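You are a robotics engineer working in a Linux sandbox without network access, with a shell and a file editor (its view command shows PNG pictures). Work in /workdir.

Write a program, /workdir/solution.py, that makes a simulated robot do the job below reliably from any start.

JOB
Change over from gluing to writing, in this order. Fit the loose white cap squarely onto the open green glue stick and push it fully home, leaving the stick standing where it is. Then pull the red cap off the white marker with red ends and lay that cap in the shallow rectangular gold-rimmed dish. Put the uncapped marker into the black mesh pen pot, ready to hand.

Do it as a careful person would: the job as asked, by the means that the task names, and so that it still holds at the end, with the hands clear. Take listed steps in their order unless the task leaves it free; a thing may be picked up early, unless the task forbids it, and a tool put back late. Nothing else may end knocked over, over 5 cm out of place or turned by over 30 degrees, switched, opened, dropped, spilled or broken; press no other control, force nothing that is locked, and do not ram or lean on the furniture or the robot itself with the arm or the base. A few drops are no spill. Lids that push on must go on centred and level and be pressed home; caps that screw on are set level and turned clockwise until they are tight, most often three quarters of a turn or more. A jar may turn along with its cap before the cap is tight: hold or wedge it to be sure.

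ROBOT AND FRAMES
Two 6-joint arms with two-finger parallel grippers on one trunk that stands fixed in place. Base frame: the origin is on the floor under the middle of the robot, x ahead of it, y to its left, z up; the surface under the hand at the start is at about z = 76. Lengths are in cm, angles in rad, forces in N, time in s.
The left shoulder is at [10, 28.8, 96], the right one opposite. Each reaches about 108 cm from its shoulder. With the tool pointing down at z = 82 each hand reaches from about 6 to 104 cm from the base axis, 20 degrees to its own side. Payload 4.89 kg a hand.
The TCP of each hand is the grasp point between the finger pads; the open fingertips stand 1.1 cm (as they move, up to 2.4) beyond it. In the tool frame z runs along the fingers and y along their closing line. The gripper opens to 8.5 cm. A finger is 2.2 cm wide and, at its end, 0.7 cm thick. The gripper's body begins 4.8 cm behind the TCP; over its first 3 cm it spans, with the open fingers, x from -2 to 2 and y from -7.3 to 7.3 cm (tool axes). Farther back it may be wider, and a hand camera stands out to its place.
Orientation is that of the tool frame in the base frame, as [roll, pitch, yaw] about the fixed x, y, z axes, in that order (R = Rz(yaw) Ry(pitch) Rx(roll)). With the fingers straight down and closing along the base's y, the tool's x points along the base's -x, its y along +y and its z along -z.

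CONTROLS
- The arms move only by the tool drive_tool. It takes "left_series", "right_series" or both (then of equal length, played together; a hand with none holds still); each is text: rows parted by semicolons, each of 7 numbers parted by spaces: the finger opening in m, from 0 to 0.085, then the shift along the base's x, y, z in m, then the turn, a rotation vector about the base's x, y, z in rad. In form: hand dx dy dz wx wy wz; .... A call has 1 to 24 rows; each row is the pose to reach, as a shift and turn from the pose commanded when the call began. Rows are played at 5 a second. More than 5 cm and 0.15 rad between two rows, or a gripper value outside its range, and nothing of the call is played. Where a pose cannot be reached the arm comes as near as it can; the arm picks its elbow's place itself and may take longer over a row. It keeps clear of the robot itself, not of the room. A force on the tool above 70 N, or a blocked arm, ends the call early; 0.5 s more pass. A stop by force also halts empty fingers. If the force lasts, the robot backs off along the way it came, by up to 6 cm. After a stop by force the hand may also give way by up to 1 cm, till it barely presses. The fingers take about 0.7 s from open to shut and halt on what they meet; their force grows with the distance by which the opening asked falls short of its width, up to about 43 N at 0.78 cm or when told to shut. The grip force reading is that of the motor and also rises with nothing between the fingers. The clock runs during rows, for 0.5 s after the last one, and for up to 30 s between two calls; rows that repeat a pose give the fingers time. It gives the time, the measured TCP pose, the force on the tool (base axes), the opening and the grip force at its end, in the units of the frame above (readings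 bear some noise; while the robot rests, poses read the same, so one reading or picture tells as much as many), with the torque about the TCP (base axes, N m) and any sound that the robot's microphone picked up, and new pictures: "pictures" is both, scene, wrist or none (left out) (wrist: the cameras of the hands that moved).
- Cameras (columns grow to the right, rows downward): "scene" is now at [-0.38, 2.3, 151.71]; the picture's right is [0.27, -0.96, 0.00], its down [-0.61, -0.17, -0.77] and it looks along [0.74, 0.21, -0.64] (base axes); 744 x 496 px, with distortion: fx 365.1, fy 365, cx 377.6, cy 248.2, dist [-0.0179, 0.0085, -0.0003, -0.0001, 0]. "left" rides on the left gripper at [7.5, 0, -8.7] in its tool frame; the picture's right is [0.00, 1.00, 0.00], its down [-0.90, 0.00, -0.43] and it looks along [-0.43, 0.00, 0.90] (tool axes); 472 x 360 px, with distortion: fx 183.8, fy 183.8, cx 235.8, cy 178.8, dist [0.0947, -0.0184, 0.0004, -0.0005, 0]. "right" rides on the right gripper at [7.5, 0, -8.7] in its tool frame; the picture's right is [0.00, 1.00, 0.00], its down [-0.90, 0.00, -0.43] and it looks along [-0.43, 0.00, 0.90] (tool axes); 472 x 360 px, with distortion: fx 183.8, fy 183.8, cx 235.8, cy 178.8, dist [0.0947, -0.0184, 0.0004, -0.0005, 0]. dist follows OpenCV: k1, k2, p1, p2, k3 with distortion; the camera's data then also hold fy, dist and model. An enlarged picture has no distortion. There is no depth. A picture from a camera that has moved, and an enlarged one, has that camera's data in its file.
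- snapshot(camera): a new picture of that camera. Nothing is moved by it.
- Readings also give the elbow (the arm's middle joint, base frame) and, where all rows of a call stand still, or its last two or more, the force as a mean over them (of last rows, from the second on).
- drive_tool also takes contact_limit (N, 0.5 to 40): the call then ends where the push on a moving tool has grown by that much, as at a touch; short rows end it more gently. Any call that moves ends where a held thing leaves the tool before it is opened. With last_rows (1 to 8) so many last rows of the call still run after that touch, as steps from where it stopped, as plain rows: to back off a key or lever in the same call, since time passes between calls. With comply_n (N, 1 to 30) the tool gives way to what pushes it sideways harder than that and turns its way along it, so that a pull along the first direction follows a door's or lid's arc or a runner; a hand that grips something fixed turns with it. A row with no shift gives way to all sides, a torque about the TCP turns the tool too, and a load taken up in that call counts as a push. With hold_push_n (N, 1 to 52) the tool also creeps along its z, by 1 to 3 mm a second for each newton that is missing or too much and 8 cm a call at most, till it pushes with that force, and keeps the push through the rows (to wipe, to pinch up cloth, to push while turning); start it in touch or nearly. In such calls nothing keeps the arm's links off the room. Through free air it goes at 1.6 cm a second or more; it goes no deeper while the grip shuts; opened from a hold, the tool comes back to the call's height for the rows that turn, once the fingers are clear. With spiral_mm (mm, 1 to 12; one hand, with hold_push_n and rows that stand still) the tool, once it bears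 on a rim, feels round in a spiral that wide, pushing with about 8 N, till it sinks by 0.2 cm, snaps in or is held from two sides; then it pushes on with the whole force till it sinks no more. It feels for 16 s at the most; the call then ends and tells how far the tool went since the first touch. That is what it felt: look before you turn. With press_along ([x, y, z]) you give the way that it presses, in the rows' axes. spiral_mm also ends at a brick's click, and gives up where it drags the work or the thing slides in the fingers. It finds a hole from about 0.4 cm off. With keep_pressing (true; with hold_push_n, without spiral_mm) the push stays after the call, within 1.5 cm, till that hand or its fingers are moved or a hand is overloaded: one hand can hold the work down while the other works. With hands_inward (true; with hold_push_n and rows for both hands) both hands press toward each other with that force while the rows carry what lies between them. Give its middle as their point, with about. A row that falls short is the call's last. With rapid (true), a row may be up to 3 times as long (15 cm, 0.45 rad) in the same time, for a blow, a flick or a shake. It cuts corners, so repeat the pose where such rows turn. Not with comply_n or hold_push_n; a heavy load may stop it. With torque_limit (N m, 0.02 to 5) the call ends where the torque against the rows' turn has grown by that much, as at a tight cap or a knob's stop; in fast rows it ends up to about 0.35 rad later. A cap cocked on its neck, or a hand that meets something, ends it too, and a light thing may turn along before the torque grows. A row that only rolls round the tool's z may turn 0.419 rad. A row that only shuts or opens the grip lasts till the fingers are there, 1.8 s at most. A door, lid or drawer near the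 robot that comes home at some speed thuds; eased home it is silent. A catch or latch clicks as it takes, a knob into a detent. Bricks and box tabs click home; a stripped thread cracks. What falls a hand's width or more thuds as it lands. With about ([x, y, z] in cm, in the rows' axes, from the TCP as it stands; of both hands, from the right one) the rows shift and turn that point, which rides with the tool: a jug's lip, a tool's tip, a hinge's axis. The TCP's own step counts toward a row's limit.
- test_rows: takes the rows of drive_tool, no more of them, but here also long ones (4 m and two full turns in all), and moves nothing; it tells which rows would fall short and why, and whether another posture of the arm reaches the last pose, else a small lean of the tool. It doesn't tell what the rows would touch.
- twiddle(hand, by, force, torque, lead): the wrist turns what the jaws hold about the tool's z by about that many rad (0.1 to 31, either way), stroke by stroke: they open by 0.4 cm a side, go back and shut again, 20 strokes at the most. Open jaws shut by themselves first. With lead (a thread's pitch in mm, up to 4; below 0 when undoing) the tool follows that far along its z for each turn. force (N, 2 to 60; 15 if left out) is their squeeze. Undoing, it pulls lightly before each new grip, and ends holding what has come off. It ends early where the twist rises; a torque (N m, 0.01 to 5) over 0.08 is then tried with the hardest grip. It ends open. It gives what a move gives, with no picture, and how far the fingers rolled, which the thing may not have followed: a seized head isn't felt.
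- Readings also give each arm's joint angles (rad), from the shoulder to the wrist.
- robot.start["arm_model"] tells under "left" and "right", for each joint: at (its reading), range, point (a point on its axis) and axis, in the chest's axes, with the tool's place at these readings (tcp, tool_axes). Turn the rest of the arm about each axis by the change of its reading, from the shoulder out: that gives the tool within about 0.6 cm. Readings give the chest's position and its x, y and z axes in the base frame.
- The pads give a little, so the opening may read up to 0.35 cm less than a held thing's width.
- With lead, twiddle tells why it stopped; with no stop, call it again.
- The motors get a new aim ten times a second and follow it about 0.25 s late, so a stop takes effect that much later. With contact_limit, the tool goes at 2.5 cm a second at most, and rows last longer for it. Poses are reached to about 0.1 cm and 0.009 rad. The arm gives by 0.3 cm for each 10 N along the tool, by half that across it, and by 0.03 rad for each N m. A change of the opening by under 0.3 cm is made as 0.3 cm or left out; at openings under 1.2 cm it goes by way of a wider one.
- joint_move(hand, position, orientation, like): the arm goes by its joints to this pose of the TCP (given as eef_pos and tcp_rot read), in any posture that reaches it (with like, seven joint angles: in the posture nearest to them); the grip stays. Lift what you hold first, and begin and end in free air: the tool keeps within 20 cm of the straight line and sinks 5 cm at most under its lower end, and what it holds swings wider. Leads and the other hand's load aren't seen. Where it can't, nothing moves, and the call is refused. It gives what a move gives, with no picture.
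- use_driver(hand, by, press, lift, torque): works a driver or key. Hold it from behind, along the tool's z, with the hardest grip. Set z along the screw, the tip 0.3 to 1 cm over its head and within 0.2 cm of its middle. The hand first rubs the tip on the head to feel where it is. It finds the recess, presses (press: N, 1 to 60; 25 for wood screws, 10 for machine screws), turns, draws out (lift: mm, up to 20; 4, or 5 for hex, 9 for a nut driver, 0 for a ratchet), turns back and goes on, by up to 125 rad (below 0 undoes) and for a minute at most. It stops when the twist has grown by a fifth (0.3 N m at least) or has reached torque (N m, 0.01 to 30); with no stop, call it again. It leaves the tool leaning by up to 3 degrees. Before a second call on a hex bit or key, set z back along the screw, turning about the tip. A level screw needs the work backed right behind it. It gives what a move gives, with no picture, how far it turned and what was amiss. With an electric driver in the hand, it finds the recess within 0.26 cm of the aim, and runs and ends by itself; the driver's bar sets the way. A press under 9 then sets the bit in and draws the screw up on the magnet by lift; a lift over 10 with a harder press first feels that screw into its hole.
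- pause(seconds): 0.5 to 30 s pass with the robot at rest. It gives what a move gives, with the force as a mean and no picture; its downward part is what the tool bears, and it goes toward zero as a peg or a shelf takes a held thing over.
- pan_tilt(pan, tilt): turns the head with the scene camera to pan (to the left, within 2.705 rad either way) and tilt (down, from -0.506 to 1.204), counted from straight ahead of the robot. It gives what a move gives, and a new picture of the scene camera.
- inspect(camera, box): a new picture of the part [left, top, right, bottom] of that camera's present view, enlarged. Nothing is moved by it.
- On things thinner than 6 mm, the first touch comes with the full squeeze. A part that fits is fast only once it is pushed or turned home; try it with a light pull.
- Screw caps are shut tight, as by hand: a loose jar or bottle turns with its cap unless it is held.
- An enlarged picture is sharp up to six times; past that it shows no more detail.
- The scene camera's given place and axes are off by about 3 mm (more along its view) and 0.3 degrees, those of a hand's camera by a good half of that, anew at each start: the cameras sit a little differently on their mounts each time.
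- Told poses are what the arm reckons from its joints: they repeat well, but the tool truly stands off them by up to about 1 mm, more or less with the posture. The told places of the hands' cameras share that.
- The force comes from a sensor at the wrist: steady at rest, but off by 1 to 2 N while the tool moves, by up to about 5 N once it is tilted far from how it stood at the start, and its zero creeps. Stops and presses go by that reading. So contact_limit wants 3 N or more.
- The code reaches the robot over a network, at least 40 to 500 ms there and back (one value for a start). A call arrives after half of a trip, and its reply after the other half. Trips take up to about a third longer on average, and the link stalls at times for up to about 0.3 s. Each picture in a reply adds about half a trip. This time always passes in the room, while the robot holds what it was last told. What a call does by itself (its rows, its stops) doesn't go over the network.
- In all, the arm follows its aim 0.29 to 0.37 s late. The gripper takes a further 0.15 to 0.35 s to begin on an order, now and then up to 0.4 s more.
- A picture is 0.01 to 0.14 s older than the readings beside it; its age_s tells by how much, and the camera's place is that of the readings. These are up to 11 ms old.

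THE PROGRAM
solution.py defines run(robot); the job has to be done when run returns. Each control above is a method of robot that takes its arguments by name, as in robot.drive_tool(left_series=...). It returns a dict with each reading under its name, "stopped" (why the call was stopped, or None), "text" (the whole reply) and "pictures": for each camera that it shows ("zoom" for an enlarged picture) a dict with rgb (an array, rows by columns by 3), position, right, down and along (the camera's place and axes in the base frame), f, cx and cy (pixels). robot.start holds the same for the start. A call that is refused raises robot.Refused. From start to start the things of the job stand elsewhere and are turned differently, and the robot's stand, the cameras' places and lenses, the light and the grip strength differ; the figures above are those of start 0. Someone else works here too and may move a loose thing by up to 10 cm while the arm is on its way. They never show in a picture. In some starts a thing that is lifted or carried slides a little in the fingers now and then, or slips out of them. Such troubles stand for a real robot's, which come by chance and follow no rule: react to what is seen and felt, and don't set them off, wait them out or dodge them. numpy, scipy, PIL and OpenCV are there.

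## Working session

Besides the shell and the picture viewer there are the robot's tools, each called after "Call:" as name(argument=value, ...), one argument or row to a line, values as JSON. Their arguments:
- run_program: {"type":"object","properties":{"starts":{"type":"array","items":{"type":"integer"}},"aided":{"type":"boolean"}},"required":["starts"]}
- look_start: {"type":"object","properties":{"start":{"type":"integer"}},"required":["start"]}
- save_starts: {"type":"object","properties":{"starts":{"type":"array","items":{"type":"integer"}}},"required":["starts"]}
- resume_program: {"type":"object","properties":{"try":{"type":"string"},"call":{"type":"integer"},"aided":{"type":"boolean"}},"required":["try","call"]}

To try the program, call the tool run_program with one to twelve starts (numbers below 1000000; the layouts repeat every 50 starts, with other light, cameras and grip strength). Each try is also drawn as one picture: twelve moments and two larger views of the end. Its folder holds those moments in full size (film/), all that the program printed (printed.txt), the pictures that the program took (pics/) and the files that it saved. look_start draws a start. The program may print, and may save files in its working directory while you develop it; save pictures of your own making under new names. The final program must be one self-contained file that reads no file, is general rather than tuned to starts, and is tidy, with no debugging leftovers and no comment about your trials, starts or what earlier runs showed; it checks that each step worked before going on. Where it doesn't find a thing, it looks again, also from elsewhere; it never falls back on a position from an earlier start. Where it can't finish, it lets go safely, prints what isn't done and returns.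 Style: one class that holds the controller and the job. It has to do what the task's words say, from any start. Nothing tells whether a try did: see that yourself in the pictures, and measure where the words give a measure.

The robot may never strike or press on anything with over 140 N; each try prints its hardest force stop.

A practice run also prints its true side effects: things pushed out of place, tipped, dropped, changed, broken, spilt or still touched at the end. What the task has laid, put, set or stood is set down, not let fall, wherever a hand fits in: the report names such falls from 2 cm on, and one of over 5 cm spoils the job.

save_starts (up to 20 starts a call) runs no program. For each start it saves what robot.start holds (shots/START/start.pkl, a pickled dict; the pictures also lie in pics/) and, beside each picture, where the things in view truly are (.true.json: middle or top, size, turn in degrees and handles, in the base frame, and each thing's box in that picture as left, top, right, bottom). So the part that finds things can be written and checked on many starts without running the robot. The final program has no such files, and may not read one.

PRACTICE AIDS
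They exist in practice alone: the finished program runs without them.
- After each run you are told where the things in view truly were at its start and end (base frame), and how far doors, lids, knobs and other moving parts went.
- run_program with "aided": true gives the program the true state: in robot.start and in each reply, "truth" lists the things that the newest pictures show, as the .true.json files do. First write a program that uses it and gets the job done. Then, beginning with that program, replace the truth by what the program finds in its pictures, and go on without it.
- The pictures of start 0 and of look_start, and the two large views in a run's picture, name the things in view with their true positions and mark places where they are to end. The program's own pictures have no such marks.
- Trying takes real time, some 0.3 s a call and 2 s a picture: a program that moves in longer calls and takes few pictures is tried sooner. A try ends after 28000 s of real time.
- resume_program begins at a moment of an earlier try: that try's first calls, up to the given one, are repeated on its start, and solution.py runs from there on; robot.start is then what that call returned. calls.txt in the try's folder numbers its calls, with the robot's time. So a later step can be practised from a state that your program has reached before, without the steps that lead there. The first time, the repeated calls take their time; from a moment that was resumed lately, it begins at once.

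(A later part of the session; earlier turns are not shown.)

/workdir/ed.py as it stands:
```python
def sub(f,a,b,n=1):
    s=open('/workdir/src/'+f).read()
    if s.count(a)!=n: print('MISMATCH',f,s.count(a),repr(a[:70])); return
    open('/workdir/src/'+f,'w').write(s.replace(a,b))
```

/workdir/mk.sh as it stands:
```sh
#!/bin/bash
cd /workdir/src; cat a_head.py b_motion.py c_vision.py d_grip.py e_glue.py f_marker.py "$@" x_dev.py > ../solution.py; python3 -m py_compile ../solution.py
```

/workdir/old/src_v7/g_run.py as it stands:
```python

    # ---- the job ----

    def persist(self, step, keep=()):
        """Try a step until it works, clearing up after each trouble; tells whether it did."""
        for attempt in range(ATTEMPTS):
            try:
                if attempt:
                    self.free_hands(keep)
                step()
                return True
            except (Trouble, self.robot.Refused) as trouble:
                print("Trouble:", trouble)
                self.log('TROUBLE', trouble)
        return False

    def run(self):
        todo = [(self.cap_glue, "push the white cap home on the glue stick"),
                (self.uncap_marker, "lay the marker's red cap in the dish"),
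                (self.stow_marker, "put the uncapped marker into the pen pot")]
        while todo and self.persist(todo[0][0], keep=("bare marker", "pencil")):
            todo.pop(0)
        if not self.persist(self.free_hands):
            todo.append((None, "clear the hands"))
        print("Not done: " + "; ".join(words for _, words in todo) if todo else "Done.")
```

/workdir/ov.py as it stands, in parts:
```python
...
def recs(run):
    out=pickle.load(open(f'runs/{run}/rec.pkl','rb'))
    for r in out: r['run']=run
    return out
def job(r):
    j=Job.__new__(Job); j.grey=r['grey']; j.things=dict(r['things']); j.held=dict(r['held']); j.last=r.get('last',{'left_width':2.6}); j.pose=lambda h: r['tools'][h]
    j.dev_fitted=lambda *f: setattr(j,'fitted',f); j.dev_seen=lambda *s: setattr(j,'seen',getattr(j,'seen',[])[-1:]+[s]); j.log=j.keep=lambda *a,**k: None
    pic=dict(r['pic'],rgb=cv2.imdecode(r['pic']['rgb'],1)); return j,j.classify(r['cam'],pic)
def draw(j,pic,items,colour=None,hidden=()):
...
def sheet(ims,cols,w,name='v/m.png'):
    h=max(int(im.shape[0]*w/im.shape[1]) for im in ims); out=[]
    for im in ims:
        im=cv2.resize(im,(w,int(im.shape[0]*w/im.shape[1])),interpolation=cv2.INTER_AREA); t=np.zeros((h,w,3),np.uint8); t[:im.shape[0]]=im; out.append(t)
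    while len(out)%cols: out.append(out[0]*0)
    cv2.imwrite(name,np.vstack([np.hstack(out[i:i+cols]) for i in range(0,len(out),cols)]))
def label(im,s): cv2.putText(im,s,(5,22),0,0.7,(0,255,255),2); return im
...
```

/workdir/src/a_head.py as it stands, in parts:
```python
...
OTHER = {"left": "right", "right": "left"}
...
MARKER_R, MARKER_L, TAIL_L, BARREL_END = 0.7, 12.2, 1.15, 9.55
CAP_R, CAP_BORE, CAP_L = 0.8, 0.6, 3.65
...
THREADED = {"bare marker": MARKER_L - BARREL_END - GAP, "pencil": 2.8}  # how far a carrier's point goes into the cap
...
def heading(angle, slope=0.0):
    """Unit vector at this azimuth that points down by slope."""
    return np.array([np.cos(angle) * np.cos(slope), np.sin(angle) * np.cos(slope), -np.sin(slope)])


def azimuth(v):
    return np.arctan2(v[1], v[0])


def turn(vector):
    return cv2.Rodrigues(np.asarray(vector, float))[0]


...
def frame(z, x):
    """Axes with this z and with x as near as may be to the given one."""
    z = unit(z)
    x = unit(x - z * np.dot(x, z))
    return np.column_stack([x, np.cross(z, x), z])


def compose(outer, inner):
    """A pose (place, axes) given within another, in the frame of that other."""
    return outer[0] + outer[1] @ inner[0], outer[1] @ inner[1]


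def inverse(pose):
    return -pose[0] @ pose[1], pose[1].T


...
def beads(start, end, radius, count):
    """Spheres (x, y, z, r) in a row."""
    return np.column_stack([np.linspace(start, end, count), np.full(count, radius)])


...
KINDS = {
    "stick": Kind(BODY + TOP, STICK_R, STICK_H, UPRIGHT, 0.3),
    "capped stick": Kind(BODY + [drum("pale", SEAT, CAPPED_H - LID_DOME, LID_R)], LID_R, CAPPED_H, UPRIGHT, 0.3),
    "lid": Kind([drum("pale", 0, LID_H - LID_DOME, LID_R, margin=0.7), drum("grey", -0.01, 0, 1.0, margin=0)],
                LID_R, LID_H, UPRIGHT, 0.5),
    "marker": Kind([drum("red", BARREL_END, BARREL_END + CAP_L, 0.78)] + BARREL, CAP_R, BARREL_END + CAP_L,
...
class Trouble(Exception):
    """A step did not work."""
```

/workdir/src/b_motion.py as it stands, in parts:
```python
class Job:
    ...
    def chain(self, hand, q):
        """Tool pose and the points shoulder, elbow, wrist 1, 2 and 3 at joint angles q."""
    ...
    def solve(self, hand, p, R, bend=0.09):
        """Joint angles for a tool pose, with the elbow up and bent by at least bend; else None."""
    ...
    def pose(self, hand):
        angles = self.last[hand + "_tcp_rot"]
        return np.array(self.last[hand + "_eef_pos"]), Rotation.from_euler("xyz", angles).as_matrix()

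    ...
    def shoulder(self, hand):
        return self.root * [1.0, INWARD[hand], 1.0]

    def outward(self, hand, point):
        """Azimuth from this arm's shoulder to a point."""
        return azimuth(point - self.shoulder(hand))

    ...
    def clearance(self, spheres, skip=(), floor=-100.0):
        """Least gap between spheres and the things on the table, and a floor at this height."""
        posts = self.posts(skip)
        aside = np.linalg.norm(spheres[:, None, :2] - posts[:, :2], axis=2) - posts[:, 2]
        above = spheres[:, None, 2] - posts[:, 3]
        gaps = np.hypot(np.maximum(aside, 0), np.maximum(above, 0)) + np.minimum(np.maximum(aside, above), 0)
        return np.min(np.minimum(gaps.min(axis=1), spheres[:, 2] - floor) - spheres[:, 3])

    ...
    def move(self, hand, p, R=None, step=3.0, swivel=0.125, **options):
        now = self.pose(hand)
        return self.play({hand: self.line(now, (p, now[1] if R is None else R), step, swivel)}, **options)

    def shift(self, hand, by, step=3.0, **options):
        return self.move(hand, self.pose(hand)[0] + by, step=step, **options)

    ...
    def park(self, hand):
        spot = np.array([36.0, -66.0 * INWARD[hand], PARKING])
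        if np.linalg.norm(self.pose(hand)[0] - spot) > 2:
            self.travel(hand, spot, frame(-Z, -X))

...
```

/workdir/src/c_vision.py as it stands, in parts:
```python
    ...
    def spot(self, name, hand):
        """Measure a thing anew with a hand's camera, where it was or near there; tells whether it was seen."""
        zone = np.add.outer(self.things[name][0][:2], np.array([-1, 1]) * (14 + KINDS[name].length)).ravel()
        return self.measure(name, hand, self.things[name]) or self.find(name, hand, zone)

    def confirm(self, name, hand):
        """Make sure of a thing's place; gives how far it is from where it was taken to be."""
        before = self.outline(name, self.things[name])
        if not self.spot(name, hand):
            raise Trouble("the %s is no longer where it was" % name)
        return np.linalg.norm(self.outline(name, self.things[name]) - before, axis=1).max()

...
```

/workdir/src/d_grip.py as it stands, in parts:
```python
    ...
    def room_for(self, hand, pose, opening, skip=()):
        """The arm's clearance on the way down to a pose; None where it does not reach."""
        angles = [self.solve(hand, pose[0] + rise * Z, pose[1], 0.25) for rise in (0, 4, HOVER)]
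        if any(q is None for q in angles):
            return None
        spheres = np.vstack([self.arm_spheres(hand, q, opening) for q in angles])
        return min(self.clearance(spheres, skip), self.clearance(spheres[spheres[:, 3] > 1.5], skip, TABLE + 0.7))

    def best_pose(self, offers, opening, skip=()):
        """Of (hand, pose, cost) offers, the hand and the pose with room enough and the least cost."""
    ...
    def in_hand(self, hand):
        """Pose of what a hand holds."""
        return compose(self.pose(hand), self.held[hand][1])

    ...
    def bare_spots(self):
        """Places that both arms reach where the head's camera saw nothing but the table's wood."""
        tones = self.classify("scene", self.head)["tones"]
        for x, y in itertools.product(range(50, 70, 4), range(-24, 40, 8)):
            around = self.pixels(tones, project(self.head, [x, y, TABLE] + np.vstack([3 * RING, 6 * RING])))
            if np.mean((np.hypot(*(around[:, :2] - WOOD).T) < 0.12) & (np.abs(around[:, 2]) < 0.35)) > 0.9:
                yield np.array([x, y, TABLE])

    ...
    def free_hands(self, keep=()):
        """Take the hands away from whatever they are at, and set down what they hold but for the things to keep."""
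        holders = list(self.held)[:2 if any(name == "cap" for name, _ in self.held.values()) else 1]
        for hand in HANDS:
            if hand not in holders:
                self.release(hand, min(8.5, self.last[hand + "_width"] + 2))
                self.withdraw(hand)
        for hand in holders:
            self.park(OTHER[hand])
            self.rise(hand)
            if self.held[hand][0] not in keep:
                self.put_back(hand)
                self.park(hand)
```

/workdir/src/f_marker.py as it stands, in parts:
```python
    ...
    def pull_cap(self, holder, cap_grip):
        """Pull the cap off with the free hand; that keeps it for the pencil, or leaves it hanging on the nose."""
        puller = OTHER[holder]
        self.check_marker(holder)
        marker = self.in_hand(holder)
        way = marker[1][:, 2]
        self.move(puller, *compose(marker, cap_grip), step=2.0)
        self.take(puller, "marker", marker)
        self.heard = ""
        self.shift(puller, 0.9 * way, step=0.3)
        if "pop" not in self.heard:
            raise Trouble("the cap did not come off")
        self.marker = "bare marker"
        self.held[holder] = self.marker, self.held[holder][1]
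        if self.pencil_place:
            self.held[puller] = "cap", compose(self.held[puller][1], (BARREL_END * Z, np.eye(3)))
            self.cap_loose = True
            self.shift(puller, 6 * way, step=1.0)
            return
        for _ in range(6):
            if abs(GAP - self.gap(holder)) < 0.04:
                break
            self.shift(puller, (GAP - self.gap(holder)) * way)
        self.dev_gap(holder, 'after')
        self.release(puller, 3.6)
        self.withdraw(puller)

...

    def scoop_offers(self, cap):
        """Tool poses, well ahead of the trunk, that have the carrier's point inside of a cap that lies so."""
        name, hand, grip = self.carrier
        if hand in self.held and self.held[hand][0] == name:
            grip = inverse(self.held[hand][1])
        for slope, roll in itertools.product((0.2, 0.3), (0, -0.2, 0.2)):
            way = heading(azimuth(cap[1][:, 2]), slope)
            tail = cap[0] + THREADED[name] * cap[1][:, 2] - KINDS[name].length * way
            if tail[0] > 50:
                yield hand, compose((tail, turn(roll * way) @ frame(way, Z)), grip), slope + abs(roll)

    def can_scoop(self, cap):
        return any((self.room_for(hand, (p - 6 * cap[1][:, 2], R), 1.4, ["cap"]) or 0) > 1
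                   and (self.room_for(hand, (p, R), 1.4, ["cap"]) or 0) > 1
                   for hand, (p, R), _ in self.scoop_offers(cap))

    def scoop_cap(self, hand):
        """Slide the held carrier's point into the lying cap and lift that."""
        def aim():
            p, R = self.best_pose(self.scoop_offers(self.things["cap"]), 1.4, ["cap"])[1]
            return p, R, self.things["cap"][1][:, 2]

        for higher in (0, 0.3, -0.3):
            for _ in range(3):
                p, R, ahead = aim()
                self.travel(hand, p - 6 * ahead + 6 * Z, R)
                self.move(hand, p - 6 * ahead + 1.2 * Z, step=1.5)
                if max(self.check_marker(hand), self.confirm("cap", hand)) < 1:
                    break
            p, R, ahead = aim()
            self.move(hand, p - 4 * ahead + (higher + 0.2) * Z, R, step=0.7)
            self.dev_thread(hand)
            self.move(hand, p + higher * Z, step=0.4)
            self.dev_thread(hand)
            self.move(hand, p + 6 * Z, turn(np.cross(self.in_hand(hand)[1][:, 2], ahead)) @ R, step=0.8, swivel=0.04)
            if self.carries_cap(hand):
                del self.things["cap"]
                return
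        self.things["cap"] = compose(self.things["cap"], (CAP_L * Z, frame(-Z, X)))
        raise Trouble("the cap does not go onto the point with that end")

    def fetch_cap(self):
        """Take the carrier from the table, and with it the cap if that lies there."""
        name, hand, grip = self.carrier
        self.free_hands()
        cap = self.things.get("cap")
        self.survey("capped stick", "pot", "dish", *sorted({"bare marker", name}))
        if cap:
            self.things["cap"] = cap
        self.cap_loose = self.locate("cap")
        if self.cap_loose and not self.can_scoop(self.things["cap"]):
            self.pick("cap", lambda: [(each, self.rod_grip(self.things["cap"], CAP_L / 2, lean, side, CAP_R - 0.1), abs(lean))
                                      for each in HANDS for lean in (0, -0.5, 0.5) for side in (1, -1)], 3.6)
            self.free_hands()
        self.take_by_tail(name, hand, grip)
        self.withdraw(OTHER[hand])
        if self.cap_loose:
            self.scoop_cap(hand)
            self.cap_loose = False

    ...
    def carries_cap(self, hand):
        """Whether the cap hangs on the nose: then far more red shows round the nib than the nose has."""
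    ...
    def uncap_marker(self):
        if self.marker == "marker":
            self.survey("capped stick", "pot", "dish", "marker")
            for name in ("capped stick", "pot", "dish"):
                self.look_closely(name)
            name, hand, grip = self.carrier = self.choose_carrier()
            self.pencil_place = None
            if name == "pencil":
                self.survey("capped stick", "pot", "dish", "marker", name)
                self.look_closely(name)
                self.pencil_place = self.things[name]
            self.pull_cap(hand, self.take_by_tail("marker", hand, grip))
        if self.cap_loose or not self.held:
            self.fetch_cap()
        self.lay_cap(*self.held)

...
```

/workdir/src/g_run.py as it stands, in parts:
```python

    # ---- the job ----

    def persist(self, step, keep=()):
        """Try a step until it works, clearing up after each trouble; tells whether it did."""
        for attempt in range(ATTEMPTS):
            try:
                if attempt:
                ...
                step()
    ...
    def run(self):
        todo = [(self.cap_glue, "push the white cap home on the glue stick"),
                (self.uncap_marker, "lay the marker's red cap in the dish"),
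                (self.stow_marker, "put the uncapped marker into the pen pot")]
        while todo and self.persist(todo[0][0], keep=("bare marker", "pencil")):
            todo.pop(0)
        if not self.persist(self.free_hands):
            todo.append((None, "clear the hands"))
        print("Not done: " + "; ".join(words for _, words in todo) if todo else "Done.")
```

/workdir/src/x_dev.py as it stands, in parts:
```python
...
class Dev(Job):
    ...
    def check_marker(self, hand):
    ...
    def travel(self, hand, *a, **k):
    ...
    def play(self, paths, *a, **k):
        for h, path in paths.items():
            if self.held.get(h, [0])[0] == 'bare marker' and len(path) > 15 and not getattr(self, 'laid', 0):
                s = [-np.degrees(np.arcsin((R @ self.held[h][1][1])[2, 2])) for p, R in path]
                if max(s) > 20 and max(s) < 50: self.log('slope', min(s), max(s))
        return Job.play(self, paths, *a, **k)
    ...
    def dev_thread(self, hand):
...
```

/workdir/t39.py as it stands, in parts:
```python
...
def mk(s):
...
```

View /workdir/v/m.png

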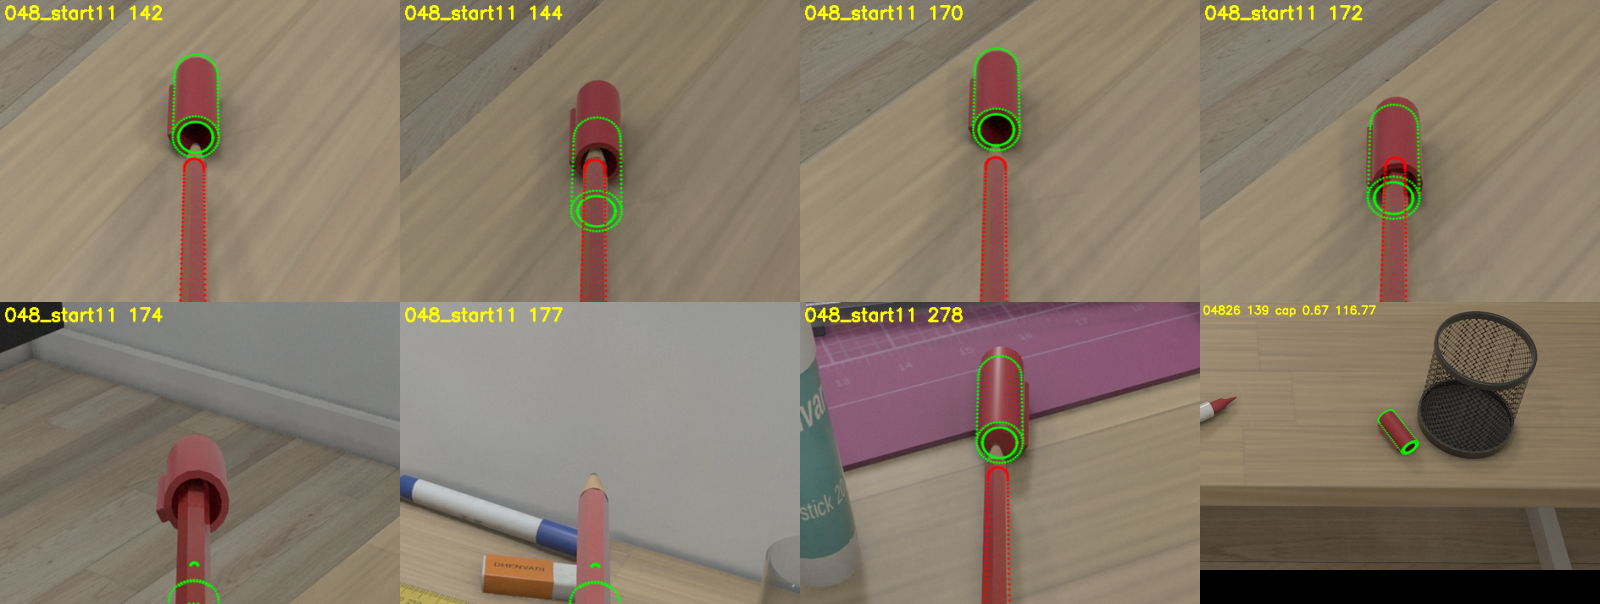

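```bash
cd /workdir && cat > t50.py <<'P'
from t39 import *
j,T=mk(11)
R={r['n']:r for r in recs('048_start11') if r['tag']=='nose'}
for a,b in ((174,177),(365,368)):
    A,B=R[a],R[b]; j.held=A['held']
    qa,qb=(j.solve('right',*r['tools']['right'],0.0) for r in (A,B)); print(qa,qb)
    if qa is None or qb is None: print(A['tools']['right'],B['tools']['right']); continue
    for u in np.linspace(0,1,9):
        p,Rr,_=j.chain('right',qa+u*(qb-qa)); w=(Rr@j.held['right'][1][1])[:,2]; print(p, '%.0f %.0f'%(np.degrees(azimuth(w)),-np.degrees(np.arcsin(w[2]))))
P
python3 t50.py; sed -n 174,180p runs/048_start11/calls.txt | cut -c1-150
```

```text
[0.21 1.01 0.98 1.14 0.56 0.65] [0.1  1.21 0.82 3.24 1.43 2.93]
[66.15  5.77 86.77] 127 0
[70.5   4.11 83.63] 124 11
[75.78  2.3  81.22] 116 21
[81.72  0.25 79.94] 104 30
[87.91 -2.09 80.07] 86 35
[93.83 -4.78 81.74] 65 34
[98.93 -7.87 84.88] 46 27
[102.69 -11.33  89.23] 30 15
[104.69 -15.14  94.35] 18 0
[-0.17  0.62  1.83  2.09  0.47  1.17] [0.1  1.21 0.81 3.14 1.43 2.92]
[ 66.39 -16.89  86.75] 91 -0
[ 71.33 -17.16  85.01] 88 8
[ 76.74 -17.39  83.71] 83 15
[ 82.42 -17.5   83.08] 75 21
[ 88.11 -17.43  83.29] 64 24
[ 93.51 -17.15  84.4 ] 52 23
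[ 98.29 -16.67  86.4 ] 39 18
[102.14 -16.02  89.16] 28 10
[104.82 -15.3   92.49] 18 0
174 379.7 s inspect
175 385.9 s drive_tool
176 390.1 s drive_tool
177 390.4 s inspect
178 393.1 s drive_tool
179 393.4 s inspect
180 394.1 s inspect
```

```bash
cd /workdir && python3 - <<'P'
from ed import sub
s=open('src/f_marker.py').read()
a=s.index('    def scoop_offers(self, cap):'); b=s.index('    def fetch_cap(self):')
s=s[:a]+'''    def scoop_offers(self, cap):
        """Tool poses that have a rod's point inside of a cap that lies so, if that points away from the arm."""
        name, hand, grip = self.carrier
        if hand in self.held and self.held[hand][0] != "cap":
            name, grip = self.held[hand][0], inverse(self.held[hand][1])
        ahead, out = cap[1][:, 2], cap[0] - self.shoulder(hand)
        if np.hypot(*out[:2]) > 64 and ahead @ heading(azimuth(out)) > 0.93:
            for slope, roll in itertools.product((0.2, 0.28), (0, -0.2, 0.2)):
                way = heading(azimuth(ahead), slope)
                tail = cap[0] + (THREADED[name] - KINDS[name].length) * way + 0.1 * Z
                yield hand, compose((tail, turn(roll * way) @ frame(way, Z)), grip), 5 * slope + abs(roll)

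    def can_scoop(self, cap):
        return any(all((self.room_for(hand, (p - back * cap[1][:, 2], R), 1.4, ["cap"]) or 0) > 1 for back in (0, 9))
                   for hand, (p, R), _ in self.scoop_offers(cap))

    def scoop_pose(self):
        """The tool's pose with the held rod in the cap, and the cap's direction."""
        cap = self.things["cap"]
        return *self.best_pose(self.scoop_offers(cap), 1.4, ["cap"])[1], cap[1][:, 2]

    def unload_cap(self, hand):
        """Rest the cap that hangs on the marker on a free spot, and draw the nose out of it."""
        spots = sorted(self.bare_spots(), key=lambda spot: np.linalg.norm(spot - self.pose(hand)[0]))
        caps = ((spot + CAP_R * Z, frame(heading(self.outward(hand, spot)), Z)) for spot in spots
                if self.clearance(beads(spot, spot, 0, 1)) > 7)
        cap = next((cap for cap in caps if self.can_scoop(cap)), None)
        if cap is None:
            raise Trouble("there is no free spot for the red cap")
        self.things["cap"], self.cap_loose = cap, True
        self.check_marker(hand)
        p, R, ahead = self.scoop_pose()
        self.travel(hand, p + 6 * Z, R, step=3.0, swivel=0.1)
        self.move(hand, p - 0.2 * Z, step=0.6)
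        self.dev_thread(hand)
        self.move(hand, p - 0.2 * Z - 3 * ahead, step=0.4)
        self.dev_thread(hand)
        self.shift(hand, 6 * Z, step=1.5)

    def scoop_cap(self, hand):
        """Slide the held rod's point into the lying cap and lift that."""
        for higher in (0, -0.25, 0.25):
            for _ in range(3):
                p, R, ahead = self.scoop_pose()
                self.travel(hand, p - 6 * ahead + 6 * Z, R)
                self.move(hand, p - 6 * ahead + 1.5 * Z, step=1.5)
                if max(self.check_marker(hand), self.confirm("cap", hand)) < 1.5:
                    break
            p, R, ahead = self.scoop_pose()
            self.move(hand, p - 4 * ahead + (higher + 0.5) * Z, R, step=0.7)
            self.dev_thread(hand)
            self.move(hand, p + higher * Z, step=0.4)
            self.dev_thread(hand)
            self.move(hand, p + 6 * Z, turn(1.5 * np.cross(self.in_hand(hand)[1][:, 2], ahead)) @ R, 0.8, 0.04)
            if self.carries_cap(hand):
                del self.things["cap"]
                return
        self.things["cap"] = compose(self.things["cap"], (CAP_L * Z, frame(-Z, X)))
        raise Trouble("the cap does not go onto the point with that end")

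'''+s[b:]
open('src/f_marker.py','w').write(s)
sub('f_marker.py','''        if self.pencil_place:
            self.held[puller] = "cap", compose(self.held[puller][1], (BARREL_END * Z, np.eye(3)))
            self.cap_loose = True
            self.shift(puller, 6 * way, step=1.0)
            return
''','')
sub('f_marker.py','''"""Pull the cap off with the free hand; that keeps it for the pencil, or leaves it hanging on the nose."""''','''"""Pull the cap off its seat with the free hand, and leave it hanging on the nose."""''')
sub('f_marker.py','''        if self.cap_loose or not self.held:
''','''        if self.pencil_place and not self.cap_loose and "bare marker" in (name for name, _ in self.held.values()):
            self.unload_cap(*self.held)
        if self.cap_loose or not self.held:
''')
sub('d_grip.py','''        holders = list(self.held)[:2 if any(name == "cap" for name, _ in self.held.values()) else 1]
''','''        holders = list(self.held)[:1]
''')
sub('d_grip.py','''        for hand in holders:
            self.park(OTHER[hand])
''','''        for hand in holders:
''')
sub('x_dev.py',"== 'bare marker' and len(path)","in ('bare marker', 'pencil') and len(path)")
P
./mk.sh g_run.py
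```

```text
(no output)
```

Call:
run_program(
  starts=[11,26],
  aided=true,
)

```text
start 11: the program ran to its end; ended at 722 s after 322 calls; force stops 0; side effects: none; picture: runs/049_start11/film.png
truly, at the start (base frame, cm): glue stick middle [74.7, 22.6, 80.1], turned 98.0 degrees; red marker middle [70.1, 9.1, 76.8], turned 0.0 degrees; gold-rimmed dish middle [130.4, -4.9, 77.1], turned -88.0 degrees; pen pot middle [82.4, -26.3, 80.9], turned 125.0 degrees; glue stick cap middle [72.0, 27.0, 77.3], turned -90.0 degrees; red marker cap middle [70.2, 14.4, 76.8], turned 0.0 degrees
truly, at the end (base frame, cm): glue stick middle [74.9, 22.7, 80.1], turned 97.0 degrees; red marker middle [80.4, -26.4, 82.2], turned -131.0 degrees; gold-rimmed dish middle [130.4, -4.9, 77.1], turned -88.0 degrees; pen pot middle [82.0, -26.5, 80.9], turned 126.0 degrees
truly, parts that move: swing-out ruler turns from 0 (shut) to 90 (open) degrees: 0 at the start, 0 to 0 on the way, 0 at the end; trimmer rail turns from 0 (shut) to 100 (open) degrees: -0 at the start, -0 to -0 on the way, -0 at the end; width stop slides from 0 (shut) to 90 (open) mm: 0 at the start, 0 to 0 on the way, 0 at the end; blue ink pad lid turns from 0 (shut) to 150 (open) degrees: -0 at the start, -0 to -0 on the way, -0 at the end
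Trouble: the lid has slid in the fingers
Trouble: the pencil slipped out of the fingers
Done.

start 26: the program ran to its end; ended at 1183 s after 765 calls; force stops 0; side effects: red marker/cap on the floor; pencil was pushed out of place; picture: runs/049_start26/film.png
truly, at the start (base frame, cm): glue stick middle [66.0, 9.7, 80.1], turned -79.0 degrees; red marker middle [70.1, 9.1, 76.8], turned 0.0 degrees; gold-rimmed dish middle [130.2, 1.9, 77.1], turned 91.0 degrees; pen pot middle [58.8, -25.2, 80.9], turned 169.0 degrees; glue stick cap middle [72.0, 27.0, 77.3], turned -90.0 degrees; red marker cap middle [70.2, 14.4, 76.8], turned 0.0 degrees
truly, at the end (base frame, cm): glue stick middle [66.0, 9.7, 80.1], turned -79.0 degrees; red marker middle [57.8, 24.2, 76.7], turned -149.0 degrees; gold-rimmed dish middle [130.2, 1.9, 77.1], turned 91.0 degrees; pen pot middle [58.8, -25.2, 80.9], turned 169.0 degrees
truly, parts that move: swing-out ruler turns from 0 (shut) to 90 (open) degrees: 0 at the start, 0 to 0 on the way, 0 at the end; trimmer rail turns from 0 (shut) to 100 (open) degrees: -0 at the start, -0 to -0 on the way, -0 at the end; width stop slides from 0 (shut) to 90 (open) mm: 0 at the start, 0 to 0 on the way, 0 at the end
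Trouble: the lid slipped out of the fingers
Trouble: the red cap is not to be seen at the dish
Trouble: the pencil slipped out of the fingers
Trouble: the red cap is not to be seen at the dish
Trouble: the red cap is not to be seen at the dish
Trouble: the red cap is not to be seen at the dish
Trouble: the red cap is not to be seen at the dish
Trouble: the red cap is not to be seen at the dish
Trouble: the red cap is not to be seen at the dish
Not done: lay the marker's red cap in the dish; put the uncapped marker into the pen pot
```

```bash
cd /workdir && awk '$1>=85' runs/049_start11/log.txt | grep -vE "measure (pot|dish|capped|pencil|bare|marker)|REJECT|meeting|moved 0.00|take " | head -50 | cut -c1-150; echo; awk '$1>=85' runs/049_start26/log.txt | grep -vE "measure (pot|dish|capped|pencil|bare|marker)|REJECT|meeting|moved 0.00|take " | head -42 | cut -c1-150
```

```text
 99  223      heard: pop
101  225 gap after told 1.14 true 1.14 w 1.85 1.36
109  242 thread cap [-0.22 -0.34  0.  ] tilt 90 pencil [0.01 0.01 0.1 ] tilt 101 [0.4, 2.8, -0.8]
111  245 thread cap [0.78 0.26 0.1 ] tilt 90 pencil [0.05 0.08 0.07] tilt 101 [0.6, 2.1, -0.9]
128  274 measure cap scene q 0.69 s 115 z [0.87 0.5  0.  ]  notruth
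130  284 measure cap right q 0.76 s 123 z [0.85 0.52 0.  ]  [ 0.05 -0.14  0.1 ] tilt 90
139  308     stopped in row 6 (right hand): the force on the tool changed by as much as was asked; the 
152  349     stopped in row 9 (right hand): the force on the tool changed by as much as was asked; the 
179  413 measure cap right q 0.75 s 124 z [0.86 0.51 0.  ]  [0.14 0.01 0.  ] tilt 90
181  416 thread cap [0.14 0.01 0.  ] tilt 90 pencil [ 0.07  0.03 -0.13] tilt 21 [0.4, 2.0, -1.4]
183  420 thread cap [-0.66 -0.39  0.  ] tilt 90 pencil [ 0.1   0.06 -0.17] tilt 21 [0.2, 1.5, -1.6]
185  424 nose 3.64
185  424 hover 92
188  432 nose 3.62
189  432 lane 14.999999999999998 1.82763671875 [125.12 -10.58  78.  ] [ 7.66 -0.   16.73]
192  439 over nib (2.1 2.6 80.58) cap (1.8 2.5 80.40) 115 -109.0 mk 90 
193  445 stripped nib (-1.2 1.9 81.02) cap None mk 90 
195  447 nose 0.98
201  453 cap q 0.79 s 243 [ 0.79  0.25 -0.56] notruth
201  453 lip [124.83 -10.81  78.92] -0.2770976444272071
203  461 before nib (-0.7 1.8 79.43) cap None mk 90 
204  466 pushed nib (2.0 2.6 78.20) cap None mk 90 
205  472 after nib (-1.0 1.9 81.98) cap None mk 90 
211  478 cap q 0.83 s 118 [ 0.97  0.21 -0.1 ] notruth
211  478 lip [125.63 -10.77  77.36] 0.5172459943031003
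211  478 inset 2.28 [127.46 -10.38  77.65]
234  536     stopped in row 5 (right hand): the held thing left the tool; the commanded pose is now the heard: thud
234  536 TROUBLE the pencil slipped out of the fingers
269  606     stopped in row 11 (right hand): the force on the tool changed by as much as was asked; the
280  626 in pot 0.0000
311  699     stopped in row 14 (right hand): the force on the tool changed by as much as was asked; the
311  699 pot floor -0.53 [-0.21 -0.27 -0.94]
318  711 in pot 0.0262
322  722 cpu 44

 94  180      heard: pop
 96  182 gap after told 1.08 true 0.99 w 1.85 1.41
104  197 thread cap [ 0.24 -0.06  0.  ] tilt 91 pencil [ 0.23 -0.04  0.02] tilt 106 [0.2, -1.3, -0.9]
106  200 thread cap [ 2.64 -1.86  0.  ] tilt 90 pencil [ 0.21 -0.11 -0.03] tilt 106 [1.0, -1.3, -2.4]
109  207      heard: thud, thud, thud
163  287     stopped in row 10 (right hand): the force on the tool changed by as much as was asked; the
183  329 hover 88
185  334 nose 0.92
197  350 TROUBLE the red cap is not to be seen at the dish
255  427     stopped in row 7 (right hand): the held thing left the tool; the commanded pose is now the
255  427 TROUBLE the pencil slipped out of the fingers
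332  522 hover 88
334  526 nose 1.13
346  538 TROUBLE the red cap is not to be seen at the dish
413  645 hover 88
415  650 nose 1.01
427  665 TROUBLE the red cap is not to be seen at the dish
484  747 hold right pencil moved 1.00 q 0.57 (0.00 1.00) [-9.47  0.    2.36] ang 91.1 err [-0.04  0.23 -0.03] tilt 18
495  770 hover 88
497  775 nose 0.45
509  787 TROUBLE the red cap is not to be seen at the dish
576  888 hover 88
578  893 nose 0.53
590  909 TROUBLE the red cap is not to be seen at the dish
660 1010 hover 88
662 1015 nose 0.90
674 1026 TROUBLE the red cap is not to be seen at the dish
742 1127 hover 88
744 1132 nose 0.61
756 1148 TROUBLE the red cap is not to be seen at the dish
765 1183 cpu 122
```

```bash
cd /workdir && grep -h " nose " runs/04[12]*/log.txt runs/039*/log.txt | awk '{print $4}' | sort -n | tr '\n' ' '; python3 - <<'P'
from ed import sub
s=open('src/f_marker.py').read()
a=s.index('    def unload_cap(self, hand):'); b=s.index('    def scoop_cap(self, hand):')
s=s[:a]+'''    def lifts_cap(self, hand):
        """Raise the held rod, point first, and tell whether the cap comes along."""
        (p, R), way = self.pose(hand), self.in_hand(hand)[1][:, 2]
        self.move(hand, p + 6 * Z, turn(1.5 * np.cross(way, heading(azimuth(way)))) @ R, step=0.8, swivel=0.04)
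        return self.carries_cap(hand)

    def unload_cap(self, hand):
        """Rest the cap that hangs on the marker on a free spot, and draw the nose out of it."""
        spots = sorted(self.bare_spots(), key=lambda spot: -spot[0] + 0.3 * np.linalg.norm(spot - self.pose(hand)[0]))
        caps = ((spot + CAP_R * Z, frame(heading(self.outward(hand, spot)), Z)) for spot in spots
                if self.clearance(beads(spot, spot, 0, 1)) > 7 and np.hypot(*(spot - self.shoulder(hand))[:2]) > 67)
        cap = next((cap for cap in caps if self.can_scoop(cap)), None)
        if cap is None:
            raise Trouble("there is no free spot for the red cap")
        self.things["cap"] = cap
        for higher in (0.35, 0.6, 0.1):
            self.check_marker(hand)
            p, R, ahead = self.scoop_pose()
            self.travel(hand, p + 6 * Z, R, step=3.0, swivel=0.1)
            self.move(hand, p + higher * Z, step=0.6)
            self.dev_thread(hand)
            self.shift(hand, -4 * ahead, step=0.4)
            self.dev_thread(hand)
            if not self.lifts_cap(hand):
                self.cap_loose = True
                return
        raise Trouble("the red cap does not come off the nose")

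'''+s[b:]
open('src/f_marker.py','w').write(s)
sub('f_marker.py','''            self.move(hand, p + 6 * Z, turn(1.5 * np.cross(self.in_hand(hand)[1][:, 2], ahead)) @ R, 0.8, 0.04)
            if self.carries_cap(hand):
''','''            if self.lifts_cap(hand):
''')
sub('g_run.py','''        if not self.persist(self.free_hands):
''','''        if self.pencil_place and not self.persist(self.return_pencil):
            todo.append((None, "put the pencil back"))
        if not self.persist(self.free_hands):
''')
P
./mk.sh g_run.py
```

```text
0.62 0.67 0.67 0.68 0.69 0.69 0.70 0.70 0.71 0.72 0.73 0.73 0.74 0.75 0.75 0.76 0.76 0.77 0.77 0.78 0.79 0.79 0.82 0.83 0.83 0.83 0.84 0.87 0.88 0.88 0.90 1.00 2.10 2.12 2.22 2.25 2.28 2.29 2.35 2.38 2.41 2.41 2.44 2.45 2.45 2.47 2.51 2.51 2.62 2.63 2.64 2.72 2.76 2.78 2.79 2.83 2.87 2.89 2.96 3.03 3.14 3.16 3.17 3.64 
```

Call:
run_program(
  starts=[26,61,76],
  aided=true,
)

```text
start 26: the program ran to its end; ended at 514 s after 258 calls; force stops 0; side effects: none; picture: runs/050_start26/film.png
truly, at the start (base frame, cm): glue stick middle [66.0, 9.7, 80.1], turned -79.0 degrees; red marker middle [70.1, 9.1, 76.8], turned 0.0 degrees; gold-rimmed dish middle [130.2, 1.9, 77.1], turned 91.0 degrees; pen pot middle [58.8, -25.2, 80.9], turned 169.0 degrees; glue stick cap middle [72.0, 27.0, 77.3], turned -90.0 degrees; red marker cap middle [70.2, 14.4, 76.8], turned 0.0 degrees
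truly, at the end (base frame, cm): glue stick middle [66.0, 9.7, 80.1], turned -81.0 degrees; red marker middle [57.3, -25.1, 82.1], turned 169.0 degrees; gold-rimmed dish middle [130.2, 1.9, 77.1], turned 91.0 degrees; pen pot middle [58.8, -25.2, 80.9], turned 169.0 degrees
truly, parts that move: swing-out ruler turns from 0 (shut) to 90 (open) degrees: 0 at the start, 0 to 0 on the way, 0 at the end; trimmer rail turns from 0 (shut) to 100 (open) degrees: -0 at the start, -0 to -0 on the way, -0 at the end; width stop slides from 0 (shut) to 90 (open) mm: 0 at the start, 0 to 0 on the way, 0 at the end
Done.

start 61: the program ran to its end; ended at 1062 s after 579 calls; force stops 0; side effects: none; picture: runs/050_start61/film.png
truly, at the start (base frame, cm): glue stick middle [74.7, 22.6, 80.1], turned 98.0 degrees; red marker middle [70.1, 9.1, 76.8], turned 0.0 degrees; gold-rimmed dish middle [130.4, -4.9, 77.1], turned -88.0 degrees; pen pot middle [82.4, -26.3, 80.9], turned 125.0 degrees; glue stick cap middle [72.0, 27.0, 77.3], turned -90.0 degrees; gold button middle [92.8, -8.9, 76.8], turned -56.0 degrees
truly, at the end (base frame, cm): glue stick middle [74.9, 22.6, 80.1], turned 97.0 degrees; red marker middle [81.6, -27.2, 81.5], turned 22.0 degrees; gold-rimmed dish middle [130.4, -4.9, 77.1], turned -88.0 degrees; pen pot middle [81.2, -26.7, 80.9], turned 126.0 degrees
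truly, parts that move: swing-out ruler turns from 0 (shut) to 90 (open) degrees: 0 at the start, 0 to 0 on the way, 0 at the end; trimmer rail turns from 0 (shut) to 100 (open) degrees: -0 at the start, -0 to -0 on the way, -0 at the end; tape runner cover turns from 0 (shut) to 105 (open) degrees: -0 at the start, -0 to -0 on the way, -0 at the end; width stop slides from 0 (shut) to 90 (open) mm: 0 at the start, 0 to 0 on the way, 0 at the end; blue ink pad lid turns from 0 (shut) to 150 (open) degrees: -0 at the start, -0 to -0 on the way, -0 at the end
Trouble: the pencil slipped out of the fingers
Trouble: the cap does not go onto the point with that end
Trouble: the pencil slipped out of the fingers
Trouble: the cap does not go onto the point with that end
Trouble: the pencil slipped out of the fingers
Trouble: the pencil slipped out of the fingers
Trouble: the bare marker slipped out of the fingers
Trouble: the bare marker slipped out of the fingers
Done.

start 76: the program ran to its end; ended at 752 s after 362 calls; force stops 0; side effects: none; picture: runs/050_start76/film.png
truly, at the start (base frame, cm): glue stick middle [66.0, 9.7, 80.1], turned -79.0 degrees; red marker middle [70.1, 9.1, 76.8], turned 0.0 degrees; gold-rimmed dish middle [130.2, 1.9, 77.1], turned 91.0 degrees; pen pot middle [58.8, -25.2, 80.9], turned 169.0 degrees; glue stick cap middle [72.0, 27.0, 77.3], turned -90.0 degrees; red marker cap middle [70.2, 14.4, 76.8], turned 0.0 degrees
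truly, at the end (base frame, cm): glue stick middle [66.1, 9.7, 80.1], turned -79.0 degrees; red marker middle [58.8, -25.4, 81.5], turned -131.0 degrees; gold-rimmed dish middle [130.2, 1.9, 77.1], turned 91.0 degrees; pen pot middle [58.8, -25.2, 80.9], turned 169.0 degrees
truly, parts that move: swing-out ruler turns from 0 (shut) to 90 (open) degrees: 0 at the start, 0 to 0 on the way, 0 at the end; trimmer rail turns from 0 (shut) to 100 (open) degrees: -0 at the start, -0 to -0 on the way, -0 at the end; tape runner cover turns from 0 (shut) to 105 (open) degrees: -0 at the start, -0 to -0 on the way, -0 at the end; width stop slides from 0 (shut) to 90 (open) mm: 0 at the start, 0 to 0 on the way, 0 at the end
Trouble: the cap is no longer where it was
Trouble: the cap is no longer where it was
Done.
```

```bash
cd /workdir && for s in 26 76 61; do echo == $s; awk '$1>=60' runs/050_start$s/log.txt | grep -vE "measure (pot|dish|capped|pencil|bare|marker)|meeting|moved 0.00|take |over nib|before nib|after nib|as much as|hover|lip " | sed -E 's/ +/ /g; s/the commanded pose is now the//; s/\] \[[^]]*\]$/]/; s/tilt ([0-9]+) \[.*\]$/tilt \1/' | head -56 | cut -c1-125; done
```

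```text
== 26
 80 151 heard: pop
 83 154 gap after told 1.11 true 1.07 w 1.85 1.41
 91 169 thread cap [ 0.12 -0.06 -0.2 ] tilt 97 pencil [0.14 0.01 0.03] tilt 106
 93 172 thread cap [ 1.52 -1.16 0. ] tilt 90 pencil [ 0.18 -0.03 0.07] tilt 106
 95 176 nose 0.56
111 202 measure cap scene q 0.77 s 120 z [ 0.81 -0.58 0. ] notruth
145 279 measure cap left q 0.76 s 121 z [ 0.8 -0.59 0. ] [-0.08 0.08 0. ] tilt 90
147 282 thread cap [-0.08 0.08 0. ] tilt 90 pencil [-0.13 0.12 -0.01] tilt 11
149 285 thread cap [-0.38 0.28 0.1 ] tilt 90 pencil [-0.1 0.13 -0.02] tilt 11
151 288 nose 3.40
154 295 nose 3.35
155 295 lane 11.0 2.48681640625 [124.67 7.64 78. ]
160 308 stripped nib (-1.3 1.5 80.95) cap None mk 90 
162 310 nose 1.16
168 315 cap q 0.77 s 243 [ 0.83 -0.28 -0.48] notruth
171 331 pushed nib (1.8 2.4 78.32) cap None mk 90 
178 341 cap q 0.85 s 251 [ 0.92 -0.39 -0.02] notruth
178 341 inset 3.02 [128.31 6.84 77.42]
214 423 in pot 0.0000
247 494 pot floor -0.23 [-0.22 -0.27 -0.94]
254 505 in pot 0.0265
258 514 cpu 40
== 76
 79 162 heard: pop
 81 164 gap after told 1.12 true 1.06 w 1.85 1.41
 89 181 thread cap [ 0.02 -0.16 -0.3 ] tilt 100 pencil [ 0.12 -0.03 -0.06] tilt 105
 91 184 thread cap [ 1.52 -1.16 0. ] tilt 90 pencil [ 0.14 -0.09 -0.06] tilt 105
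 93 188 nose 0.57
109 216 measure cap scene q 0.83 s 123 z [ 0.81 -0.59 0. ] notruth
142 301 hold left pencil moved 2.85 q 0.40 (0.05 -2.85) [0.18 0. 1.31] ang 30.9 err [ 0.26 -0.28 1.55] tilt 13
143 301 measure cap left q 0.41 s 59 z [ 0.8 -0.6 0. ] REJECT [0.01 0.03 0. ] tilt 90
145 301 measure cap left q 0.40 s 59 z [ 0.8 -0.59 0. ] REJECT [0.02 0.02 0. ] tilt 90
146 301 measure cap left q -0.35 s 3 z [0.78 0.63 0. ] REJECT [-15.67 10.9 0. ] tilt 90
147 301 measure cap left q -0.75 s 5 z [ 0.81 -0.59 0. ] REJECT [-11.29 8.06 0. ] tilt 90
148 301 measure cap left q 0.00 s 0 z [-0.84 0.54 0. ] REJECT [-0.06 0.18 0. ] tilt 90
148 301 TROUBLE the cap is no longer where it was
166 336 measure cap scene q 0.82 s 123 z [ 0.81 -0.58 0. ] notruth
188 387 hold left pencil moved 2.75 q 0.83 (0.05 -2.75) [0.26 0. 1.31] ang 30.7 err [ 0.21 -0.23 2.13] tilt 23
189 387 measure cap left q 0.40 s 59 z [ 0.8 -0.6 0. ] REJECT [-0. 0.06 0. ] tilt 90
191 387 measure cap left q 0.42 s 41 z [-0.8 0.6 0. ] REJECT [-0.07 0.12 0. ] tilt 90
192 387 measure cap left q -0.33 s 0 z [-0.85 -0.52 0. ] REJECT [-15.54 10.84 0. ] tilt 90
193 387 measure cap left q -0.60 s 12 z [-0.8 0.6 0. ] REJECT [-7.46 5.16 0. ] tilt 90
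194 387 measure cap left q 0.00 s 0 z [ 0.8 -0.61 0. ] REJECT [-4.5 2.47 0. ] tilt 90
194 387 TROUBLE the cap is no longer where it was
212 421 measure cap scene q 0.81 s 123 z [ 0.81 -0.58 0. ] notruth
236 476 measure cap left q 0.70 s 109 z [ 0.8 -0.6 0. ] [0.05 0.01 0. ] tilt 90
238 479 thread cap [0.05 0.01 0. ] tilt 90 pencil [-0.1 0.01 -0.02] tilt 23
240 483 thread cap [-0.75 0.41 0.1 ] tilt 90 pencil [-0.06 0.1 -0.03] tilt 23
242 486 nose 3.21
245 494 nose 2.48
246 494 lane 11.0 2.4501953125 [124.68 7.61 78. ]
250 506 stripped nib (-1.4 1.8 80.97) cap None mk 90 
252 508 nose 1.24
258 514 cap q 0.75 s 249 [ 0.84 -0.25 -0.48] notruth
261 526 pushed nib (1.8 2.0 78.28) cap None mk 90 
268 537 cap q 0.75 s 249 [ 0.84 -0.25 -0.49] notruth
271 550 pushed nib (1.9 2.0 78.16) cap None mk 90 
278 561 cap q 0.87 s 254 [ 0.91 -0.41 -0.03] notruth
278 561 inset 2.95 [128.07 6.93 77.37]
314 648 in pot 0.0000
344 716 hold right bare marker moved 0.45 q 0.95 (0.00 -0.45) [-0.05 -0. 0.96] ang 19.3 err [-0.1 -0.09 -0.06] tilt 169
351 729 pot floor -0.31 [-0.35 -0.29 -0.89]
358 741 in pot 0.0241
362 751 cpu 47
== 61
 75 147 heard: pop
 78 150 gap after told 1.08 true 1.07 w 1.83 1.39
 86 166 thread cap [ 0.31 0.01 -0.2 ] tilt 98 pencil [ 0.17 0.11 -0.03] tilt 101
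 88 169 thread cap [ 3.71 2.01 -0.2 ] tilt 99 pencil [ 0.2 0.11 -0.08] tilt 101
 90 172 nose 2.63
 94 178 thread cap [-0.29 -0.29 -0.1 ] tilt 96 pencil [0.19 0.09 0. ] tilt 101
 96 181 thread cap [0.41 0.51 0. ] tilt 90 pencil [0.15 0.1 0.01] tilt 101
 98 184 nose 0.75
114 209 measure cap scene q 0.69 s 117 z [0.87 0.49 0. ] notruth
121 231 stopped in row 8 (right hand): the held thing left the tool; 
121 231 TROUBLE the pencil slipped out of the fingers
136 247 measure cap scene q 0.69 s 117 z [0.87 0.49 0. ] notruth
165 326 hold right pencil moved 0.75 q 0.97 (-0.10 0.75) [0.08 0. 1.2 ] ang 22.9 err [ 0.84 0.88 -0.73] tilt 22
173 340 measure cap right q 0.77 s 108 z [0.86 0.51 0. ] [0.34 0.22 0. ] tilt 90
175 342 thread cap [0.34 0.22 0. ] tilt 90 pencil [ 0.96 0.5 -0.89] tilt 23
177 346 thread cap [-0.76 -0.38 0.1 ] tilt 90 pencil [ 0.95 0.56 -0.86] tilt 23
179 349 nose 1.35
183 354 measure cap right q 0.74 s 128 z [0.86 0.5 0. ] [0.31 0.25 0. ] tilt 90
185 356 thread cap [0.31 0.25 0. ] tilt 90 pencil [ 1.04 0.55 -0.86] tilt 24
187 360 thread cap [-1.49 -0.75 0. ] tilt 90 pencil [ 1.01 0.57 -0.86] tilt 24
189 363 nose 0.89
192 367 hold right pencil moved 0.40 q 0.95 (-0.10 0.40) [ 0.08 -0. 1.19] ang 21.3 err [ 0.99 0.62 -0.91] tilt 24
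193 367 measure cap right q 0.79 s 131 z [0.86 0.5 0. ] [0.29 0.24 0. ] tilt 90
197 371 measure cap right q 0.71 s 96 z [0.86 0.5 0. ] [0.28 0.21 0. ] tilt 90
199 373 thread cap [0.28 0.21 0. ] tilt 90 pencil [ 1.02 0.6 -0.89] tilt 23
201 377 thread cap [0.28 0.21 0. ] tilt 90 pencil [ 1.02 0.54 -0.96] tilt 23
203 380 nose 1.03
203 380 TROUBLE the cap does not go onto the point with that end
208 390 stopped in row 7 (right hand): the held thing left the tool;  heard: thud
208 390 TROUBLE the pencil slipped out of the fingers
234 405 measure cap scene q 0.70 s 50 z [-0.87 -0.49 0. ] notruth
236 422 measure cap right q 0.74 s 52 z [-0.86 -0.5 0. ] [-0.02 -0.1 0. ] tilt 90
258 479 hold left pencil moved 0.85 q 1.00 (0.00 0.85) [-9.35 -0. 2.21] ang 90.6 err [ 0.79 0.57 -0.02] tilt 2
261 486 hold left pencil moved 0.95 q 1.00 (0.85 -0.95) [-8.45 0. 1.71] ang 87.3 err [-0.02 0.02 0. ] tilt 2
267 499 hold right pencil moved 0.35 q 1.00 (-0.95 -0.35) [0.11 0. 1.27] ang 26.9 err [0.01 0.08 0.12] tilt 3
275 512 measure cap right q 0.76 s 67 z [0.86 0.51 0. ] [0.29 0.37 0. ] tilt 90
277 515 thread cap [0.29 0.37 0. ] tilt 90 pencil [0.05 0.04 0.13] tilt 11
279 518 thread cap [-2.51 -1.13 0. ] tilt 90 pencil [0.06 0.1 0.17] tilt 11
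281 522 nose 0.75
284 525 hold right pencil moved 0.45 q 0.75 (0.00 0.45) [0.1 0. 1.26] ang 25.1 err [0.09 0.02 0.12] tilt 13
285 525 measure cap right q 0.76 s 64 z [0.88 0.47 0. ] [0.38 0.48 0. ] tilt 90
289 529 measure cap right q 0.79 s 77 z [0.87 0.49 0. ] [0.24 0.35 0. ] tilt 90
291 532 thread cap [0.24 0.35 0. ] tilt 90 pencil [0.03 0.05 0.12] tilt 11
293 535 thread cap [-2.46 -1.25 0. ] tilt 90 pencil [0.08 0.04 0.07] tilt 11
295 538 nose 0.66
299 542 measure cap right q 0.78 s 65 z [0.87 0.49 0. ] [0.4 0.48 0. ] tilt 90
303 546 measure cap right q 0.75 s 69 z [0.88 0.48 0. ] [0.25 0.43 0. ] tilt 90
305 548 thread cap [0.25 0.43 0. ] tilt 90 pencil [0.1 0.08 0.27] tilt 12
307 552 thread cap [-2.55 -0.87 0. ] tilt 90 pencil [0.08 0.02 0.33] tilt 12
309 555 nose 0.65
309 555 TROUBLE the cap does not go onto the point with that end
327 584 measure cap scene q 0.83 s 55 z [-0.93 -0.37 0. ] notruth
329 592 measure cap right q 0.77 s 53 z [-0.92 -0.38 0. ] [-0.02 0.04 0. ] tilt 90
351 649 hold left pencil moved 0.85 q 0.75 (0.25 -0.85) [-7.66 0. 1.94] ang 88.8 err [ 0.01 0.08 -0.1 ] tilt 18
358 663 hold right pencil moved 0.35 q 1.00 (0.00 -0.35) [0.06 0. 1.24] ang 27.1 err [0.1 0.07 0.12] tilt 18
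366 676 measure cap right q 0.80 s 131 z [0.49 0.87 0. ] [0.22 0.31 0. ] tilt 90
```

```bash
cd /workdir && cat > t51.py <<'P'
from ov import *
import glob,os
ims=[]
for run in [os.path.basename(d) for d in sorted(glob.glob('runs/04[789]*')+glob.glob('runs/050*'))]:
  for r in recs(run):
    if r['tag']=='hold' and r['name']=='pencil':
        j,pic=job(r); im=draw(j,pic,[],'red'); w=im.shape[1]//2
        ims.append(label(np.hstack([im[:,w//2-50:w//2+50],im[:,w+w//2-50:w+w//2+50]]),'%s:%d'%(run[1:3]+run[9:],r['n'])))
print(len(ims)); sheet(ims[::2][:36],12,140)
P
python3 t51.py
```

```text
111
```

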